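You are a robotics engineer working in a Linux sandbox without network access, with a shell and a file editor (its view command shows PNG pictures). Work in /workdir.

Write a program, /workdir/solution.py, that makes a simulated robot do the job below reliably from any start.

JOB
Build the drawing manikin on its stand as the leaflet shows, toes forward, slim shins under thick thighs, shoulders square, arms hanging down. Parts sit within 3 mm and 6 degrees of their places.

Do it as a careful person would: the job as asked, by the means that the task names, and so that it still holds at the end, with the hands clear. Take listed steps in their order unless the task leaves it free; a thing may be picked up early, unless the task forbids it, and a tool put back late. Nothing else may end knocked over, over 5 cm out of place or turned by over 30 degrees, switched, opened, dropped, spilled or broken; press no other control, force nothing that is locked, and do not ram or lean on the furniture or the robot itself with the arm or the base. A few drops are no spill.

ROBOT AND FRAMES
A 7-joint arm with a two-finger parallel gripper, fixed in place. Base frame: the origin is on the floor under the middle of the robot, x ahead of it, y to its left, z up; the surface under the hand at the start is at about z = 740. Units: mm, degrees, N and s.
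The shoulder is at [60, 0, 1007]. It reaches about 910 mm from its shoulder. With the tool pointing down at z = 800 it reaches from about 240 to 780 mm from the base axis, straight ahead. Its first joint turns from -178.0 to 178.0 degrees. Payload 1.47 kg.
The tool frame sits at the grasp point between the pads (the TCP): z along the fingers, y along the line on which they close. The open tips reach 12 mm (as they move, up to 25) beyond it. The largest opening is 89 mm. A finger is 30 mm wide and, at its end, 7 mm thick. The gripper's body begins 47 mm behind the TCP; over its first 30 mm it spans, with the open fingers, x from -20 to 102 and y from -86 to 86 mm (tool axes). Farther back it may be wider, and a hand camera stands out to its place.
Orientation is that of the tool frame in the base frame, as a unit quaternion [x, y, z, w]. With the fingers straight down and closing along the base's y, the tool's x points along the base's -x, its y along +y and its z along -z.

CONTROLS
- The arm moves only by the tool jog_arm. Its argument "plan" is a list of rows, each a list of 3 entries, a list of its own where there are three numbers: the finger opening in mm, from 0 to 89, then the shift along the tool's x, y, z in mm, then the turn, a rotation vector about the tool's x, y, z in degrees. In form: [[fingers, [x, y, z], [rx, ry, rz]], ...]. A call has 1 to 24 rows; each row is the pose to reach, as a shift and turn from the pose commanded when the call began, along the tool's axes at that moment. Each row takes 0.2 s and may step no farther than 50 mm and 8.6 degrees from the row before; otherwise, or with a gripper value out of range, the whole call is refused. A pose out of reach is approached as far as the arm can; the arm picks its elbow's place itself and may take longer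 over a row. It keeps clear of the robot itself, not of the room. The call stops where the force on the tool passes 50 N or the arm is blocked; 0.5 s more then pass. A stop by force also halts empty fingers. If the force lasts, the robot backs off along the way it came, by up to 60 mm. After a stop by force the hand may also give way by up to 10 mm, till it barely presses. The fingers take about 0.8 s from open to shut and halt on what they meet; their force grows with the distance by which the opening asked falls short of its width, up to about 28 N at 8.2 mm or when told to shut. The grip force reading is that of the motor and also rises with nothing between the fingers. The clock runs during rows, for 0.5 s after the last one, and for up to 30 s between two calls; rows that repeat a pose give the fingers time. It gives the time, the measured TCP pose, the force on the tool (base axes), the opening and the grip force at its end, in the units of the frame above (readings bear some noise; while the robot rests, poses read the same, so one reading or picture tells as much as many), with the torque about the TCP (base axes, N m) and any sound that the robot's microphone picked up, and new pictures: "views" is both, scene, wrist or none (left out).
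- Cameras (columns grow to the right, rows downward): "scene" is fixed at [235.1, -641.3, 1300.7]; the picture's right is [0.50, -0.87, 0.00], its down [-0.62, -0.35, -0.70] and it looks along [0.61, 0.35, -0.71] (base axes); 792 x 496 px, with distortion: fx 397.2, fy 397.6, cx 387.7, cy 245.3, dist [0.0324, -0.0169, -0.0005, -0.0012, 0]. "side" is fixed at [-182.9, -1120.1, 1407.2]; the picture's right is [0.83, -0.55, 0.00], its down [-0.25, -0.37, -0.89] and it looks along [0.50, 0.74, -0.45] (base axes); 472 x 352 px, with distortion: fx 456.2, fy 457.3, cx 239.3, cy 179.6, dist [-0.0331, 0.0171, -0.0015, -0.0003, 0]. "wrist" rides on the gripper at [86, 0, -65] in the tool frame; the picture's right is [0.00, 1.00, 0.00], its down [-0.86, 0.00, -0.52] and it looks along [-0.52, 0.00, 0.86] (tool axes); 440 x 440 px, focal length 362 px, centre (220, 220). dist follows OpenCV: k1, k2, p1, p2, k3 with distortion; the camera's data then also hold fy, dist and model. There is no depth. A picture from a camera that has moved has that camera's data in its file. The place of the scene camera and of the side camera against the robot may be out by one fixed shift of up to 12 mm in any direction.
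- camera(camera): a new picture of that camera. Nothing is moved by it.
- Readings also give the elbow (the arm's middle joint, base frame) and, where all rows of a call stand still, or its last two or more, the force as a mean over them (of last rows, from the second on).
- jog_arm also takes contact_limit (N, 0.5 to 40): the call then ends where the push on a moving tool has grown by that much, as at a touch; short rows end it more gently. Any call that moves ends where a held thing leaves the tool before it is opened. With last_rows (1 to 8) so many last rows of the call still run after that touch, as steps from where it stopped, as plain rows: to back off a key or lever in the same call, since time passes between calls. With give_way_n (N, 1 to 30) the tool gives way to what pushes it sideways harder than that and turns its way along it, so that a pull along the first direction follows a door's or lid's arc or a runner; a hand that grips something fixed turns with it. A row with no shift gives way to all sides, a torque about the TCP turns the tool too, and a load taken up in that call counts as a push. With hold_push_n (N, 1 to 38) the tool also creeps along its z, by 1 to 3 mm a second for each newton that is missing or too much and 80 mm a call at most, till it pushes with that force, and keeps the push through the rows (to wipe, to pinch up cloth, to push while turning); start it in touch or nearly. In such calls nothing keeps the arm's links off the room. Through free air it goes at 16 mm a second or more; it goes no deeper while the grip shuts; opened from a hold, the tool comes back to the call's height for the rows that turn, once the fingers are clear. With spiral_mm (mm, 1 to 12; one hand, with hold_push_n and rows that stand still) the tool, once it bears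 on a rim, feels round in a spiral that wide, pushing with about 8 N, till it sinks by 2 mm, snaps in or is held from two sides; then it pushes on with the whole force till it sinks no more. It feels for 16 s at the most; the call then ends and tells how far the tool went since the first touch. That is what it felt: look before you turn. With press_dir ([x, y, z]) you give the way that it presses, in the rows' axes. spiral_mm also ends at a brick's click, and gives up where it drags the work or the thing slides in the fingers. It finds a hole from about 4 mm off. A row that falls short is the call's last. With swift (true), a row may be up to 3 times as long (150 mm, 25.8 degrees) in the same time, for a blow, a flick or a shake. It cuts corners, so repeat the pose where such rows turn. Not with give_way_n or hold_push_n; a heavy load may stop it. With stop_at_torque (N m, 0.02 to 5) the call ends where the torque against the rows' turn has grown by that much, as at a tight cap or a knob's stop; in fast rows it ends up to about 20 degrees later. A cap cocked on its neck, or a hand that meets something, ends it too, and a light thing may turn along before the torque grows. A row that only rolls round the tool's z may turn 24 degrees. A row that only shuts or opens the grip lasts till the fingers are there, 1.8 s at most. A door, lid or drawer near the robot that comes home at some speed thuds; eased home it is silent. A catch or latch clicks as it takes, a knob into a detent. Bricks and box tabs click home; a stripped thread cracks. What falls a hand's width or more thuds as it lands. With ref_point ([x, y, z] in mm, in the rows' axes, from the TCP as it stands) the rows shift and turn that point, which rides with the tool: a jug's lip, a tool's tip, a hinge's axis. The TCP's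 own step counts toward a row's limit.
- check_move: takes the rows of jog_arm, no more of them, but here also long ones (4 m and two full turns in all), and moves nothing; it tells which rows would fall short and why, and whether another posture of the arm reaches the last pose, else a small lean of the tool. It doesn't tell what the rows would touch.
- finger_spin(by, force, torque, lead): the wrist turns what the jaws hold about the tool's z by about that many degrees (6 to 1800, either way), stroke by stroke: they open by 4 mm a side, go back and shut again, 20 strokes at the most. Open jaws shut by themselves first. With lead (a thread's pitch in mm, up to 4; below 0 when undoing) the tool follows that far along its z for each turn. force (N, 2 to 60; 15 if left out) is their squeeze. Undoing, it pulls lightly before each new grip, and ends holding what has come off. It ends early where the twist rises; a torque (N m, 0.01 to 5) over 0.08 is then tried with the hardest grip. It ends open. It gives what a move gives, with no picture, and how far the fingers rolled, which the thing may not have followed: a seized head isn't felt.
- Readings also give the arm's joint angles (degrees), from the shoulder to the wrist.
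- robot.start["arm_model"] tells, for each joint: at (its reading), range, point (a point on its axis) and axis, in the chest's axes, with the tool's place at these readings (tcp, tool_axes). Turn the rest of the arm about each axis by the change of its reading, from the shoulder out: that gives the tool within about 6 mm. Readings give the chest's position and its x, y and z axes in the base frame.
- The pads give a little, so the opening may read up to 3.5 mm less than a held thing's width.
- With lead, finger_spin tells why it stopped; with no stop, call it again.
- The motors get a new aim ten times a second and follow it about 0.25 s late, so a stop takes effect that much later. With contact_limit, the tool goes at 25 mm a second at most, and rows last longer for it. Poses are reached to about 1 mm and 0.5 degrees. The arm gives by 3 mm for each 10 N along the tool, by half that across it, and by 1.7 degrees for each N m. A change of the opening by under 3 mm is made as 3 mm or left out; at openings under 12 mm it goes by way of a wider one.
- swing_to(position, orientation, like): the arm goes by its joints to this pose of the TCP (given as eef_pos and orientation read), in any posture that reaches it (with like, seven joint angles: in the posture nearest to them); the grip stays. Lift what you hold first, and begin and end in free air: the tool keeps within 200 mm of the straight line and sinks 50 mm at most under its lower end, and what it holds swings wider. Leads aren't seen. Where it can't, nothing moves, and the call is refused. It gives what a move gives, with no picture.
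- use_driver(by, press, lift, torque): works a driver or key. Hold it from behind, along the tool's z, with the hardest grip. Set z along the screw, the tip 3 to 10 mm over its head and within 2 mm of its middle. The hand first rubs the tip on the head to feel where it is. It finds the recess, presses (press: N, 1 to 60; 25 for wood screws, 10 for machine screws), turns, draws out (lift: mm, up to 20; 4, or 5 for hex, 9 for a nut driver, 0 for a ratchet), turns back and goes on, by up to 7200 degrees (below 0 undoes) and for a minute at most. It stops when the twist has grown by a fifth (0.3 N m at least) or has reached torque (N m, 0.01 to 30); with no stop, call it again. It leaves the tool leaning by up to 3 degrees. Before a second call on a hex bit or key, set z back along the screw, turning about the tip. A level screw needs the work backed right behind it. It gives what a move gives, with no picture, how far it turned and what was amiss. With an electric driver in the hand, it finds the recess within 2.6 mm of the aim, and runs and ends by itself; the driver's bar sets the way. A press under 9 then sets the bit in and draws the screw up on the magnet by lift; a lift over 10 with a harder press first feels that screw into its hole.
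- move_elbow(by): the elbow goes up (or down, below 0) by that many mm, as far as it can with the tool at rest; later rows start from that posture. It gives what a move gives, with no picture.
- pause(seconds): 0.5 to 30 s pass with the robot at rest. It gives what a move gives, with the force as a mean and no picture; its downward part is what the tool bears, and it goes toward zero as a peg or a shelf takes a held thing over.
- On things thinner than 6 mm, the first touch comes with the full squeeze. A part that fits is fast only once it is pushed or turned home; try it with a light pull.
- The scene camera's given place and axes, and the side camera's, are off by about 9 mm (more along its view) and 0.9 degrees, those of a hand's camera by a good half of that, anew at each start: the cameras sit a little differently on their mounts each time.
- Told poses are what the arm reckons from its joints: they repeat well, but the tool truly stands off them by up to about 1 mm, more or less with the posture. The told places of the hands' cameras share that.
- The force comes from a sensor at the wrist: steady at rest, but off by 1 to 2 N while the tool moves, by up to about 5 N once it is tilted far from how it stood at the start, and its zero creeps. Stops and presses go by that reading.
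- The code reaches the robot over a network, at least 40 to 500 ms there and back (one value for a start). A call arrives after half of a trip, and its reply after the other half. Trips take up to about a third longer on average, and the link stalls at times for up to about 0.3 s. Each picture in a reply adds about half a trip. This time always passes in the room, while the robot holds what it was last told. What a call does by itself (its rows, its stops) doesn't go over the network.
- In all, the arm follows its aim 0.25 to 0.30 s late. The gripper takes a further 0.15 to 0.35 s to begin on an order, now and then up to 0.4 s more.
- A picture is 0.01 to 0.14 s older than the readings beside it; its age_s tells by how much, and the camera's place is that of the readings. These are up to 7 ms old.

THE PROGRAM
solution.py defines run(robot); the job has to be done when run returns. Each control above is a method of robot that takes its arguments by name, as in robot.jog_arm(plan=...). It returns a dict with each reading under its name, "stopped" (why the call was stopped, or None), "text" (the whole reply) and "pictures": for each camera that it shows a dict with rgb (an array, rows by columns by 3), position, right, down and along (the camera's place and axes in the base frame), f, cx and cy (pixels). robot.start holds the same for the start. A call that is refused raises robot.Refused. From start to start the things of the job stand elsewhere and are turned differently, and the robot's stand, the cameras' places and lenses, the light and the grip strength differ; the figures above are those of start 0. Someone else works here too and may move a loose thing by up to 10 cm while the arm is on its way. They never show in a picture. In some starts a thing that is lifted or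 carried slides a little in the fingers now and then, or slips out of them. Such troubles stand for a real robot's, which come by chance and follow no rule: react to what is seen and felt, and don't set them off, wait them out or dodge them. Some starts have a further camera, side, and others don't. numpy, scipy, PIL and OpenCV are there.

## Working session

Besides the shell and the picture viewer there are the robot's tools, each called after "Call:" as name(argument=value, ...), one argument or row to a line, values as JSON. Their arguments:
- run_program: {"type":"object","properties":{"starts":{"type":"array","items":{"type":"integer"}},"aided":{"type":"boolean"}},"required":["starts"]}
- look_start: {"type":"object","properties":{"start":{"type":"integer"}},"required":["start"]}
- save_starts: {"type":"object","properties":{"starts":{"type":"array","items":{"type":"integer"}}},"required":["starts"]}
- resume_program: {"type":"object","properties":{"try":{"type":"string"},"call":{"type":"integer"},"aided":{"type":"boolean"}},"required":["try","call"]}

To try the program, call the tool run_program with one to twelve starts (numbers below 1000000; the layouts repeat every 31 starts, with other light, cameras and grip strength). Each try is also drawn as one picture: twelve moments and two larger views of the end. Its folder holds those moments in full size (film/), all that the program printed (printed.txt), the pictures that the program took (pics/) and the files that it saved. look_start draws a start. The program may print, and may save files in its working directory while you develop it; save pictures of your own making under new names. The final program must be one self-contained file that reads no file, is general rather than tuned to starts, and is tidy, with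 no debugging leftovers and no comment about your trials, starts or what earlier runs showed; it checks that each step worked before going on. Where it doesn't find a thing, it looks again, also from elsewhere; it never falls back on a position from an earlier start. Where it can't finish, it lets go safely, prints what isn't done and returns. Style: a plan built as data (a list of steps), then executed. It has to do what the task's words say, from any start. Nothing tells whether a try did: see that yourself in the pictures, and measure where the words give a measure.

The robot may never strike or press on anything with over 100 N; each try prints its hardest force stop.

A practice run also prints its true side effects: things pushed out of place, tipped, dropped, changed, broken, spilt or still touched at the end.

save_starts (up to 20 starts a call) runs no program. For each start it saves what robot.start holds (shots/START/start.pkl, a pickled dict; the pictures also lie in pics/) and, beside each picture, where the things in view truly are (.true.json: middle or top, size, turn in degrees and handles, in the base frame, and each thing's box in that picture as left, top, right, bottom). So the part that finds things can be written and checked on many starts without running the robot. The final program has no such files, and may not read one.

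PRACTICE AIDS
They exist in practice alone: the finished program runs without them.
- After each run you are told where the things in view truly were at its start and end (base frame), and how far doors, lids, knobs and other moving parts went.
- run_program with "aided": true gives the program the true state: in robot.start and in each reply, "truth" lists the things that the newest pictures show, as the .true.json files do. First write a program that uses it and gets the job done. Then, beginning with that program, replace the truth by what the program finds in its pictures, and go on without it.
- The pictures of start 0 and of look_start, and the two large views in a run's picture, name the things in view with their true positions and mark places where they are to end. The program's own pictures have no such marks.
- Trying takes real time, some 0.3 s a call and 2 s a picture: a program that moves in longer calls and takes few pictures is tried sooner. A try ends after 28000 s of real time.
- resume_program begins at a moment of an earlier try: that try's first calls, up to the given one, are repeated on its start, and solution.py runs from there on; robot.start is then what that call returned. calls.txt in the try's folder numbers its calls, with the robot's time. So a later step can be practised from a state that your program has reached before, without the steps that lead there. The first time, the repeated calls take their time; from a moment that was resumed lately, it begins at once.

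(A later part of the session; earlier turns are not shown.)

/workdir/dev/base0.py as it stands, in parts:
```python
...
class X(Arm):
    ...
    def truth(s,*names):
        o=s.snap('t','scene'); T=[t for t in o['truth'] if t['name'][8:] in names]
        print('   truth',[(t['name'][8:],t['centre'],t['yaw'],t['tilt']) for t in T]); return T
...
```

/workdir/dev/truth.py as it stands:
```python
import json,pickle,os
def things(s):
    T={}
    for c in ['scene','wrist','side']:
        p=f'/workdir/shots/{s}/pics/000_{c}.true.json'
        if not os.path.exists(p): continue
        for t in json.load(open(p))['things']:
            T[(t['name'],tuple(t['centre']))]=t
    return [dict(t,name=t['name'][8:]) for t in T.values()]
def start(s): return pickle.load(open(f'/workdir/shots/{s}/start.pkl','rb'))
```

```bash
cd /workdir/dev; cat lib0.py; cat exp0.py; cat base0.py; cat ../solution.py | tail -80
```

```text
import numpy as np, cv2, pickle, time, os
from scipy.spatial.transform import Rotation as Rot
def unit(v): v=np.asarray(v,float); return v/np.linalg.norm(v)
def rz(a): return Rot.from_euler('z',a,degrees=True).as_matrix()
def rv(v): return Rot.from_rotvec(v,degrees=True).as_matrix()
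DOWN=np.diag([-1.,1,-1])
CAM=np.array([86,0,-65.]); 
def down(yaw,pitch=0): return rz(yaw)@DOWN@rv([0,pitch,0])
class Arm:
    def __init__(s,robot):
        s.r=robot; s.last=robot.start; s.open=89; s.log=[]
    @property
    def p(s): return np.array(s.last['eef_pos'],float)
    @property
    def R(s): return Rot.from_quat(s.last['orientation']).as_matrix()
    def move(s,p,R=None,open=None,step=40,views='none',**k):
        if open is not None: s.open=open
        R=s.R if R is None else R
        while True:
            d=s.R.T@(np.array(p,float)-s.p); w=Rot.from_matrix(s.R.T@R).as_rotvec(degrees=True)
            n=max(1,int(np.ceil(max(np.linalg.norm(d)/step,np.linalg.norm(w)/8))))
            rows=[[s.open,list(d*i/n),list(w*i/n)] for i in range(1,min(n,24)+1)]
            s.last=s.r.jog_arm(plan=rows,views=views if n<=24 else 'none',**k)
            if n<=24 or s.last['stopped']: return s.last
    def snap(s,tag='',cam='wrist'):
        o=s.r.camera(camera=cam)
        s.log.append(dict(tag=tag,pic=o['pictures'][cam],p=s.p,R=s.R,truth=o.get('truth'),joints=s.last['joint angles'],width=s.last['gripper_width']))
        return o
    def look(s,pt,yaw,pitch,dist,tag=''):
        R=down(yaw,pitch); al=R@unit([-0.517,0,0.856])
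        p=np.array(pt,float)-al*dist-R@CAM
        o=s.move(p,R); print(tag,np.round(p),o['eef_pos'],o['stopped'],o['joint angles'])
        return s.snap(tag)
    def save(s,n='log.pkl'): pickle.dump(s.log,open(n,'wb'))
np.set_printoptions(precision=2,suppress=True,linewidth=200)
OFF=np.array([-1.3,-0.4,0])
def tip(w): return 12+np.sqrt(55**2-(w/2-9)**2)-42.04
class X(Arm):
    def __init__(s,robot):
        Arm.__init__(s,robot); s.K=Kin(robot.start if 'arm_model' in robot.start else pickle.load(open('/workdir/shots/0/start.pkl','rb')))
    def show(s,t):
        o=s.last; print(t,'t',o['time'],'F',o['ft_force'],'w',o['gripper_width'],(o['stopped'] or '')[:40], [l for l in o['text'].split('\n') if l.split(':')[0] not in('time','eef_pos','orientation','ft_force','ft_torque','gripper_width','finger_force','joint angles','elbow','chest position','chest axes',"joints allow a turn about the tool's z of",'mean force') and not l.startswith('stopped in')] or '')
    def swing(s,p,R):
        q=s.K.solve(p,R); s.last=s.r.swing_to(position=list(p),orientation=list(Rot.from_matrix(R).as_quat()),like=list(q))
    def over(s,p,R,z=960):
        s.move([*s.p[:2],next(h for h in np.arange(max(z,s.p[2]),700,-20) if s.K.solve(np.r_[s.p[:2],h],s.R) is not None)]); s.swing(next(np.r_[p[:2],h] for h in np.arange(max(z,p[2]),700,-20) if s.K.solve(np.r_[p[:2],h+10],R) is not None),R); s.move(p,R,step=30)
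    def exact(s,p,R,n=2):
        for i in range(n): s.move(p,R)
    def jog(s,d,w=None,n=1,**k):
        if w is not None: s.open=w
        d=s.R.T@np.array(d,float); s.last=s.r.jog_arm(plan=[[s.open,list(d*(i+1)/n),[0,0,0]] for i in range(n)],**k)
    def wait(s,t=.5): s.last=s.r.pause(seconds=t)
    def truth(s,*names):
        o=s.snap('t','scene'); T=[t for t in o['truth'] if t['name'][8:] in names]
        print('   truth',[(t['name'][8:],t['centre'],t['yaw'],t['tilt']) for t in T]); return T
    def settle(s,p,R,tol=.35,n=4):
        for i in range(n):
            d=s.R.T@(np.array(p,float)-s.p); w=Rot.from_matrix(s.R.T@R).as_rotvec(degrees=True)
            if np.hypot(*(p-s.p)[:2])<tol and abs((p-s.p)[2])<.8: break
            if np.linalg.norm(w)<.4: w=w*0
            s.last=s.r.jog_arm(plan=[[s.open,list(d*f),list(w*f)] for f in (.6,.9,1,1)])
def stack(a,name,src,Rp,gz,gx,w,dst,Rd,depth,z):
    # src: hole mouth on the board; dst: pin tip
    g=src+[0,0,gz+tip(w)]+Rp@[gx,0,0]
    a.open=w+14; a.over(g+[0,0,60],Rp,z); a.snap(name+' pre'); a.move(g+[0,0,3],Rp,step=20); a.settle(g,Rp); pass
    rel=Rp.T@(a.p-src)
    a.jog([0,0,0],0); a.show('grip'); a.jog([0,0,40],n=2); a.snap(name+' held')
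    P=dst+Rd@rel
    a.over(P+[0,0,8],Rd,z); a.snap(name+' over')
    for o in [(0,0)]+[(1.7*np.cos(t),1.7*np.sin(t)) for t in np.arange(6)*np.pi/3]:
        a.settle(P+[*o,2.5],Rd,.5,2); b=a.p-P; a.jog([0,0,-8],n=6,contact_limit=4); a.show(f'touch {b} -> {a.p-P}')
        if (a.p-P)[2]<-3.5: break
    else: raise RuntimeError
    a.jog([0,0,-depth-2-(a.p-P)[2]],n=12,contact_limit=4); a.show(f'seat {a.p-P}'); a.snap(name+' seated'); a.truth(name,'stand')
    a.jog([0,0,0],w+8); a.jog([0,0,70],n=4); a.snap(name+' after'); a.truth(name,'stand')
import numpy as np, cv2, pickle, time, os
from scipy.spatial.transform import Rotation as Rot
def unit(v): v=np.asarray(v,float); return v/np.linalg.norm(v)
def rz(a): return Rot.from_euler('z',a,degrees=True).as_matrix()
def rv(v): return Rot.from_rotvec(v,degrees=True).as_matrix()
DOWN=np.diag([-1.,1,-1])
CAM=np.array([86,0,-65.]); 
def down(yaw,pitch=0): return rz(yaw)@DOWN@rv([0,pitch,0])
class Arm:
    def __init__(s,robot):
        s.r=robot; s.last=robot.start; s.open=89; s.log=[]
    @property
    def p(s): return np.array(s.last['eef_pos'],float)
    @property
    def R(s): return Rot.from_quat(s.last['orientation']).as_matrix()
    def move(s,p,R=None,open=None,step=40,views='none',**k):
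        if open is not None: s.open=open
        R=s.R if R is None else R
        while True:
            d=s.R.T@(np.array(p,float)-s.p); w=Rot.from_matrix(s.R.T@R).as_rotvec(degrees=True)
            n=max(1,int(np.ceil(max(np.linalg.norm(d)/step,np.linalg.norm(w)/8))))
            rows=[[s.open,list(d*i/n),list(w*i/n)] for i in range(1,min(n,24)+1)]
            s.last=s.r.jog_arm(plan=rows,views=views if n<=24 else 'none',**k)
            if n<=24 or s.last['stopped']: return s.last
    def snap(s,tag='',cam='wrist'):
        o=s.r.camera(camera=cam)
        s.log.append(dict(tag=tag,pic=o['pictures'][cam],p=s.p,R=s.R,truth=o.get('truth'),joints=s.last['joint angles'],width=s.last['gripper_width']))
        return o
    def look(s,pt,yaw,pitch,dist,tag=''):
        R=down(yaw,pitch); al=R@unit([-0.517,0,0.856])
        p=np.array(pt,float)-al*dist-R@CAM
        o=s.move(p,R); print(tag,np.round(p),o['eef_pos'],o['stopped'],o['joint angles'])
        return s.snap(tag)
    def save(s,n='log.pkl'): pickle.dump(s.log,open(n,'wb'))
def skew_rot(axis,ang):
    x,y,z=axis; K=np.array([[0,-z,y],[z,0,-x],[-y,x,0]])
    a=np.asarray(ang)[...,None,None]
    return np.eye(3)+np.sin(a)*K+(1-np.cos(a))*(K@K)
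class Kin:
    def __init__(s,start):
        m=start['arm_model']; C=np.array(start['chest axes']).T; o=np.array(start['chest position'])
        s.at=np.array(m['at']); s.lim=np.array(m['range'])
        s.pt=np.array(m['point'])@C.T+o; s.ax=np.array([unit(a) for a in m['axis']])@C.T
        s.tcp=C@m['tcp']+o; s.T=C@Rot.from_matrix(np.array(m['tool_axes']).T).as_matrix()
    def fk(s,q):
        q=np.atleast_2d(q); n=len(q); R=np.tile(np.eye(3),(n,1,1)); t=np.zeros((n,3)); P=[];A=[]
        for i in range(7):
            P.append(R@s.pt[i]+t); A.append(R@s.ax[i])
            R=R@skew_rot(s.ax[i],np.radians(q[:,i]-s.at[i])); t=P[-1]-R@s.pt[i]
        return R@s.tcp+t,R@s.T,np.stack(P,1),np.stack(A,1)
    def ik(s,p,R,q0,it=40):
        q=np.array(np.atleast_2d(q0),float); free=[0,1,3,4,5,6]
        for _ in range(it):
            a,B,P,A=s.fk(q)
            e=np.hstack([(p-a)/300,Rot.from_matrix(R@B.transpose(0,2,1)).as_rotvec()])
            J=np.concatenate([np.cross(A,a[:,None]-P)/300,A],2).transpose(0,2,1)[:,:,free]
            d=np.linalg.solve(J.transpose(0,2,1)@J+1e-4*np.eye(6),J.transpose(0,2,1)@e[...,None])[...,0]
            d/=np.maximum(1,np.abs(d).max(1,keepdims=True)/0.4)
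            q[:,free]+=np.degrees(d); q[:,6]=(q[:,6]+180)%360-180
            q[:,:6]=np.clip(q[:,:6],s.lim[:6,0]+3,s.lim[:6,1]-3)
        return q,(np.abs(e).max(1)<2e-3)&(np.abs(q[:,6])<170)
    def solve(s,p,R):
        az=np.degrees(np.arctan2(p[1],p[0]-60))
        q,ok=s.ik(np.array(p),R,[[az,0,0,110,0,70,a] for a in (0,120,-120)])
        return q[np.argmax(ok)] if ok.any() else None
np.set_printoptions(precision=2,suppress=True,linewidth=200)
OFF=np.array([-1.3,-0.4,0])
def tip(w): return 12+np.sqrt(55**2-(w/2-9)**2)-42.04
class X(Arm):
    def __init__(s,robot):
        Arm.__init__(s,robot); s.K=Kin(robot.start if 'arm_model' in robot.start else pickle.load(open('/workdir/shots/0/start.pkl','rb')))
    def show(s,t):
        o=s.last; print(t,'t',o['time'],'F',o['ft_force'],'w',o['gripper_width'],(o['stopped'] or '')[:40], [l for l in o['text'].split('\n') if l.split(':')[0] not in('time','eef_pos','orientation','ft_force','ft_torque','gripper_width','finger_force','joint angles','elbow','chest position','chest axes',"joints allow a turn about the tool's z of",'mean force') and not l.startswith('stopped in')] or '')
    def swing(s,p,R):
        q=s.K.solve(p,R); s.last=s.r.swing_to(position=list(p),orientation=list(Rot.from_matrix(R).as_quat()),like=list(q))
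    def over(s,p,R,z=960):
        s.move([*s.p[:2],next(h for h in np.arange(max(z,s.p[2]),700,-20) if s.K.solve(np.r_[s.p[:2],h],s.R) is not None)]); s.swing(next(np.r_[p[:2],h] for h in np.arange(max(z,p[2]),700,-20) if s.K.solve(np.r_[p[:2],h+10],R) is not None),R); s.move(p,R,step=30)
    def exact(s,p,R,n=2):
        for i in range(n): s.move(p,R)
    def jog(s,d,w=None,n=1,**k):
        if w is not None: s.open=w
        d=s.R.T@np.array(d,float); s.last=s.r.jog_arm(plan=[[s.open,list(d*(i+1)/n),[0,0,0]] for i in range(n)],**k)
    def wait(s,t=.5): s.last=s.r.pause(seconds=t)
    def truth(s,*names):
        o=s.snap('t','scene'); T=[t for t in o['truth'] if t['name'][8:] in names]
        print('   truth',[(t['name'][8:],t['centre'],t['yaw'],t['tilt']) for t in T]); return T
    def settle(s,p,R,tol=.35,n=4):
        for i in range(n):
            d=s.R.T@(np.array(p,float)-s.p); w=Rot.from_matrix(s.R.T@R).as_rotvec(degrees=True)
            if np.hypot(*(p-s.p)[:2])<tol and abs((p-s.p)[2])<.8: break
            if np.linalg.norm(w)<.4: w=w*0
            s.last=s.r.jog_arm(plan=[[s.open,list(d*f),list(w*f)] for f in (.6,.9,1,1)])
def stack(a,name,src,Rp,gz,gx,w,dst,Rd,depth,z):
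    # src: hole mouth on the board; dst: pin tip
    g=src+[0,0,gz+tip(w)]+Rp@[gx,0,0]
    a.open=w+14; a.over(g+[0,0,60],Rp,z); a.snap(name+' pre'); a.move(g+[0,0,3],Rp,step=20); a.settle(g,Rp); pass
    rel=Rp.T@(a.p-src)
    a.jog([0,0,0],0); a.show('grip'); a.jog([0,0,40],n=2); a.snap(name+' held')
    P=dst+Rd@rel
    a.over(P+[0,0,8],Rd,z); a.snap(name+' over')
    for o in [(0,0)]+[(1.7*np.cos(t),1.7*np.sin(t)) for t in np.arange(6)*np.pi/3]:
        a.settle(P+[*o,2.5],Rd,.5,2); b=a.p-P; a.jog([0,0,-8],n=6,contact_limit=4); a.show(f'touch {b} -> {a.p-P}')
        if (a.p-P)[2]<-3.5: break
    else: raise RuntimeError
    a.jog([0,0,-depth-2-(a.p-P)[2]],n=12,contact_limit=4); a.show(f'seat {a.p-P}'); a.snap(name+' seated'); a.truth(name,'stand')
    a.jog([0,0,0],w+8); a.jog([0,0,70],n=4); a.snap(name+' after'); a.truth(name,'stand')
def armtest(robot):
    a=X(robot); a.open=0
    a.wait(.5)
    P=np.array([439.77,-223.43,980.96]); Rd=a.R; e=rz(94)@[-1,0,0]; Z=np.array([0,0,1.]); f=np.cross(e,Z)
    B=np.array([e,f,Z])
    def tr(tag):
        o=a.snap(tag); T={t['name'][8:]:t for t in o['truth']}; c=T['chest']; d=(B@(a.p-P))[0]; dep=14.3-d-(c['centre'][1]+174.4)
        print(tag,B@(a.p-P),'chest',c['centre'],c['yaw'],c['tilt'],'depth %.0f'%dep,'Fz',a.last['ft_force'][2],'STOP' if a.last['stopped'] else ''); return dep>2.5
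    def path(pts,**k):
        a.last=a.r.jog_arm(plan=[[a.open,list(a.R.T@(P+np.array(q)@B-a.p)),[0,0,0]] for q in pts],**k)
    def go(q): p=P+np.array(q)@B; a.move(p,Rd,step=2); a.settle(p,Rd)
    return a,tr,path,go,(lambda:B@(a.p-P))
        q,ok=s.ik(np.array(p),R,[[az,0,0,110,0,70,a] for a in (0,120,-120)])
        return q[np.argmax(ok)] if ok.any() else None
np.set_printoptions(precision=2,suppress=True,linewidth=200)
OFF=np.array([-1.3,-0.4,0])
def tip(w): return 12+np.sqrt(55**2-(w/2-9)**2)-42.04
class X(Arm):
    def __init__(s,robot):
        Arm.__init__(s,robot); s.K=Kin(robot.start if 'arm_model' in robot.start else pickle.load(open('/workdir/shots/0/start.pkl','rb')))
    def show(s,t):
        o=s.last; print(t,'t',o['time'],'F',o['ft_force'],'w',o['gripper_width'],(o['stopped'] or '')[:40], [l for l in o['text'].split('\n') if l.split(':')[0] not in('time','eef_pos','orientation','ft_force','ft_torque','gripper_width','finger_force','joint angles','elbow','chest position','chest axes',"joints allow a turn about the tool's z of",'mean force') and not l.startswith('stopped in')] or '')
    def swing(s,p,R):
        q=s.K.solve(p,R); s.last=s.r.swing_to(position=list(p),orientation=list(Rot.from_matrix(R).as_quat()),like=list(q))
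    def over(s,p,R,z=960):
        s.move([*s.p[:2],next(h for h in np.arange(max(z,s.p[2]),700,-20) if s.K.solve(np.r_[s.p[:2],h],s.R) is not None)]); s.swing(next(np.r_[p[:2],h] for h in np.arange(max(z,p[2]),700,-20) if s.K.solve(np.r_[p[:2],h+10],R) is not None),R); s.move(p,R,step=30)
    def exact(s,p,R,n=2):
        for i in range(n): s.move(p,R)
    def jog(s,d,w=None,n=1,**k):
        if w is not None: s.open=w
        d=s.R.T@np.array(d,float); s.last=s.r.jog_arm(plan=[[s.open,list(d*(i+1)/n),[0,0,0]] for i in range(n)],**k)
    def wait(s,t=.5): s.last=s.r.pause(seconds=t)
    def truth(s,*names):
        o=s.snap('t','scene'); T=[t for t in o['truth'] if t['name'][8:] in names]
        print('   truth',[(t['name'][8:],t['centre'],t['yaw'],t['tilt']) for t in T]); return T
    def settle(s,p,R,tol=.35,n=4):
        for i in range(n):
            d=s.R.T@(np.array(p,float)-s.p); w=Rot.from_matrix(s.R.T@R).as_rotvec(degrees=True)
            if np.hypot(*(p-s.p)[:2])<tol and abs((p-s.p)[2])<.8: break
            if np.linalg.norm(w)<.4: w=w*0
            s.last=s.r.jog_arm(plan=[[s.open,list(d*f),list(w*f)] for f in (.6,.9,1,1)])
def stack(a,name,src,Rp,gz,gx,w,dst,Rd,depth,z):
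    # src: hole mouth on the board; dst: pin tip
    g=src+[0,0,gz+tip(w)]+Rp@[gx,0,0]
    a.open=w+14; a.over(g+[0,0,60],Rp,z); a.snap(name+' pre'); a.move(g+[0,0,3],Rp,step=20); a.settle(g,Rp); pass
    rel=Rp.T@(a.p-src)
    a.jog([0,0,0],0); a.show('grip'); a.jog([0,0,40],n=2); a.snap(name+' held')
    P=dst+Rd@rel
    a.over(P+[0,0,8],Rd,z); a.snap(name+' over')
    for o in [(0,0)]+[(1.7*np.cos(t),1.7*np.sin(t)) for t in np.arange(6)*np.pi/3]:
        a.settle(P+[*o,2.5],Rd,.5,2); b=a.p-P; a.jog([0,0,-8],n=6,contact_limit=4); a.show(f'touch {b} -> {a.p-P}')
        if (a.p-P)[2]<-3.5: break
    else: raise RuntimeError
    a.jog([0,0,-depth-2-(a.p-P)[2]],n=12,contact_limit=4); a.show(f'seat {a.p-P}'); a.snap(name+' seated'); a.truth(name,'stand')
    a.jog([0,0,0],w+8); a.jog([0,0,70],n=4); a.snap(name+' after'); a.truth(name,'stand')
def armtest(robot):
    a=X(robot); a.open=0
    a.wait(.5)
    P=np.array([439.77,-223.43,980.96]); Rd=a.R; e=rz(94)@[-1,0,0]; Z=np.array([0,0,1.]); f=np.cross(e,Z)
    B=np.array([e,f,Z])
    def tr(tag):
        o=a.snap(tag); T={t['name'][8:]:t for t in o['truth']}; c=T['chest']; d=(B@(a.p-P))[0]; dep=14.3-d-(c['centre'][1]+174.4)
        print(tag,B@(a.p-P),'chest',c['centre'],c['yaw'],c['tilt'],'depth %.0f'%dep,'Fz',a.last['ft_force'][2],'STOP' if a.last['stopped'] else ''); return dep>2.5
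    def path(pts,**k):
        a.last=a.r.jog_arm(plan=[[a.open,list(a.R.T@(P+np.array(q)@B-a.p)),[0,0,0]] for q in pts],**k)
    def go(q): p=P+np.array(q)@B; a.move(p,Rd,step=2); a.settle(p,Rd)
    return a,tr,path,go,(lambda:B@(a.p-P))
def run(robot):
    a=X(robot); rng=np.random.default_rng(0)
    P=np.array([600.,100,950]); R=down(170); a.swing(P,R); print('swing',a.p-P)
    cmd=P.copy()
    def path(pts,**k):
        nonlocal cmd
        a.last=a.r.jog_arm(plan=[[89,list(R.T@(q-cmd)),[0,0,0]] for q in pts],**k); cmd=np.array(pts[-1]); return a.p-cmd
    Z=np.array([0,0,1.])
    for mode in ('one','slow','hold','down','slowdown','wiggle','limit'):
        E=[]
        for i in range(10):
            g=P+np.r_[rng.uniform(-3,3,2),0]; s=g+np.r_[rng.uniform(-30,30,2),20]
            if mode in('down','slowdown','limit'): s=g+Z*8
            e0=path([s])
            if mode=='one': e=path([g])
            if mode=='slow': e=path([g+(s-g)*f for f in (.6,.3,.15,.07,.03,.01,0)])
            if mode=='hold': e=path([g]*10)
            if mode=='down': e=path([g+Z*4,g])
            if mode=='slowdown': e=path([g+Z*z for z in np.linspace(7,0,10)])
            if mode=='limit': e=path([g],contact_limit=4)
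            if mode=='wiggle': e=path([g+np.array([1,1,0])*f for f in (3,-2.5,2,-1.5,1,-.6,.3,0)])
            E.append(np.r_[e0,e])
        E=np.array(E); print(mode,'mean',E.mean(0),'std',E.std(0),'y0',E[:,1],'y',E[:,4])
    print('still',[path([cmd]) for i in range(8)])
    print('creep',[path([cmd+[0,.3,0]])[1].round(1) for i in range(14)])
```

View /workdir/start0/pics/000_scene.png

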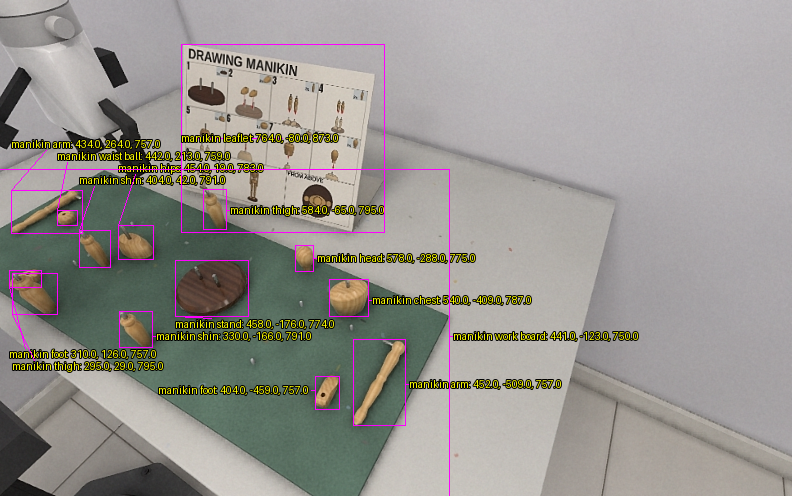

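```bash
cd /workdir/dev; python -c "
import truth,pprint
s=truth.start(0)
print({k:(v if k not in('pictures','text') else '..') for k,v in s.items()})
for k,p in s['pictures'].items(): print(k,{a:(b if a!='rgb' else b.shape) for a,b in p.items()})
for t in truth.things(0): print(t)
"; ls /workdir/runs/*/ | head -80
```

```text
{'stopped': None, 'text': '..', 'time': 0.0, 'eef_pos': [449.3, -111.0, 1006.6], 'orientation': [0.0, 1.0, 0.0, 0.001], 'ft_force': [0.0, 0.0, 0.0], 'ft_torque': [0.0, 0.0, 0.0], 'gripper_width': 88.8, 'finger_force': 0.0, 'joint angles': [-42.5, -15.3, 24.0, 124.8, 6.6, 69.2, 158.4], 'elbow': [51.8, 37.2, 1301.8], 'chest position': [-0.0, 0.1, 1007.2], 'chest axes': [[1.0, 0.0, 0.0], [0.0, 1.0, 0.0], [0.0, 0.0, 1.0]], 'pictures': '..', 'arm_model': {'at': [-42.46, -15.28, 23.99, 124.84, 6.59, 69.21, 158.44], 'range': [[-175.0, 175.0], [-116.0, 118.0], [-175.0, 175.0], [-3.0, 181.0], [-175.0, 175.0], [-95.0, 178.0], [-175.0, 175.0]], 'point': [[60.0, 0.0, 0.0], [60.0, 0.0, 0.0], [3.0, 52.1, 282.6], [51.6, 36.6, 295.3], [378.1, -82.9, 246.3], [378.1, -82.9, 246.3], [449.0, -110.8, 149.4]], 'axis': [[0.0, 0.0, 1.0], [0.675, 0.7378, 0.0], [-0.1944, 0.1779, 0.9647], [0.3274, 0.9388, -0.1071], [0.87, -0.3438, -0.3534], [0.3676, 0.93, 0.0002], [0.0016, -0.0003, -1.0]], 'slides': [False, False, False, False, False, False, False], 'tcp': [449.2, -110.9, -0.4], 'tool_axes': [[-1.0, 0.0, -0.0016], [0.0, 1.0, -0.0003], [0.0016, -0.0003, -1.0]]}}
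scene {'position': array([ 235.1, -641.3, 1300.7]), 'right': array([ 0.499 , -0.8666,  0.    ]), 'down': array([-0.6156, -0.3545, -0.7038]), 'along': array([ 0.6099,  0.3512, -0.7104]), 'f': 397.2, 'cx': 387.7, 'cy': 245.3, 'fy': 397.6, 'dist': array([ 0.0324, -0.0169, -0.0005, -0.0012,  0.    ]), 'model': 'radial', 'age_s': 0.041, 'rgb': (496, 792, 3)}
wrist {'position': array([ 361.2, -111.3, 1070.6]), 'right': array([-8.0e-04,  1.0e+00, -1.1e-03]), 'down': array([0.8559, 0.0013, 0.5171]), 'along': array([ 5.171e-01, -6.000e-04, -8.559e-01]), 'f': 362.3, 'cx': 220.0, 'cy': 220.0, 'age_s': 0.045, 'rgb': (440, 440, 3)}
side {'position': array([ -182.9, -1120.1,  1407.2]), 'right': array([ 0.8319, -0.5549,  0.    ]), 'down': array([-0.2482, -0.3722, -0.8944]), 'along': array([ 0.4962,  0.7441, -0.4474]), 'f': 456.2, 'cx': 239.3, 'cy': 179.6, 'fy': 457.3, 'dist': array([-0.0331,  0.0171, -0.0015, -0.0003,  0.    ]), 'model': 'radial', 'age_s': 0.031, 'rgb': (352, 472, 3)}
{'name': 'stand', 'centre': [458.0, -176.0, 774.0], 'size': [114.0, 114.0, 50.0], 'yaw': 94.0, 'tilt': 0, 'foot_top_z': [749.0, 799.0], 'box': [220, 184, 261, 211]}
{'name': 'foot', 'centre': [310.0, 126.0, 757.0], 'size': [21.0, 48.0, 16.0], 'yaw': -130.0, 'tilt': 0, 'foot_top_z': [749.0, 765.0], 'box': [142, 171, 154, 178]}
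{'name': 'shin', 'centre': [404.0, 42.0, 791.0], 'size': [22.0, 22.0, 84.0], 'yaw': 139.0, 'tilt': 0, 'foot_top_z': [749.0, 833.0], 'box': [184, 154, 192, 180]}
{'name': 'thigh', 'centre': [295.0, 29.0, 795.0], 'size': [28.0, 28.0, 92.0], 'yaw': -84.0, 'tilt': 0, 'foot_top_z': [749.0, 841.0], 'box': [153, 161, 163, 190]}
{'name': 'foot', 'centre': [404.0, -459.0, 757.0], 'size': [21.0, 48.0, 16.0], 'yaw': 100.0, 'tilt': 0, 'foot_top_z': [749.0, 765.0], 'box': [280, 250, 298, 262]}
{'name': 'shin', 'centre': [330.0, -166.0, 791.0], 'size': [22.0, 22.0, 84.0], 'yaw': 21.0, 'tilt': 0, 'foot_top_z': [749.0, 833.0], 'box': [197, 186, 204, 214]}
{'name': 'thigh', 'centre': [584.0, -65.0, 795.0], 'size': [28.0, 28.0, 92.0], 'yaw': -3.0, 'tilt': 0, 'foot_top_z': [749.0, 841.0], 'box': [250, 150, 259, 178]}
{'name': 'hips', 'centre': [454.0, 19.0, 783.0], 'size': [68.0, 40.0, 68.0], 'yaw': -85.0, 'tilt': 0, 'foot_top_z': [749.0, 817.0], 'box': [197, 157, 214, 181]}
{'name': 'waist ball', 'centre': [442.0, 213.0, 759.0], 'size': [30.0, 30.0, 20.0], 'yaw': 168.0, 'tilt': 0, 'foot_top_z': [749.0, 769.0], 'box': [170, 151, 179, 159]}
{'name': 'chest', 'centre': [540.0, -409.0, 787.0], 'size': [61.0, 40.0, 76.0], 'yaw': 141.0, 'tilt': 0, 'foot_top_z': [749.0, 825.0], 'box': [306, 204, 331, 232]}
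{'name': 'head', 'centre': [578.0, -288.0, 775.0], 'size': [32.0, 32.0, 53.0], 'yaw': -145.0, 'tilt': 0, 'foot_top_z': [749.0, 802.0], 'box': [293, 189, 304, 208]}
{'name': 'arm', 'centre': [434.0, 264.0, 757.0], 'size': [37.0, 20.0, 137.0], 'yaw': 91.0, 'tilt': 88, 'foot_top_z': [745.0, 770.0], 'box': [147, 143, 183, 157]}
{'name': 'arm', 'centre': [452.0, -509.0, 757.0], 'size': [37.0, 20.0, 137.0], 'yaw': -89.0, 'tilt': 88, 'foot_top_z': [745.0, 770.0], 'box': [299, 245, 343, 273]}
{'name': 'work board', 'centre': [441.0, -123.0, 750.0], 'size': [880.0, 320.0, 20.0], 'yaw': -89.0, 'tilt': 0, 'foot_top_z': [740.0, 760.0], 'box': [118, 139, 380, 303]}
{'name': 'leaflet', 'centre': [764.0, -80.0, 873.0], 'size': [420.0, 193.0, 265.0], 'yaw': -80.0, 'tilt': 0, 'foot_top_z': [740.0, 1005.0], 'box': [237, 76, 373, 199]}
/workdir/runs/003_start4/:
pics

/workdir/runs/005_start0/:
calls.txt
film
film.png
log.pkl
pics
printed.txt
solution.py

/workdir/runs/006_start0/:
calls.txt
film
film.png
log.pkl
pics
printed.txt
solution.py

/workdir/runs/007_start0/:
calls.txt
film
film.png
log.pkl
pics
printed.txt
solution.py

/workdir/runs/008_start0/:
calls.txt
film
film.png
log.pkl
pics
printed.txt
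solution.py

/workdir/runs/009_start0/:
calls.txt
film
film.png
pics
printed.txt
solution.py

/workdir/runs/010_start0/:
calls.txt
film
film.png
pics
printed.txt
solution.py

/workdir/runs/011_start0/:
calls.txt
film
film.png
pics
printed.txt
solution.py

/workdir/runs/012_start0/:
calls.txt
film
film.png
log.pkl
pics
printed.txt
solution.py

/workdir/runs/013_start0/:
calls.txt
film
film.png
log.pkl
pics
printed.txt
solution.py
```

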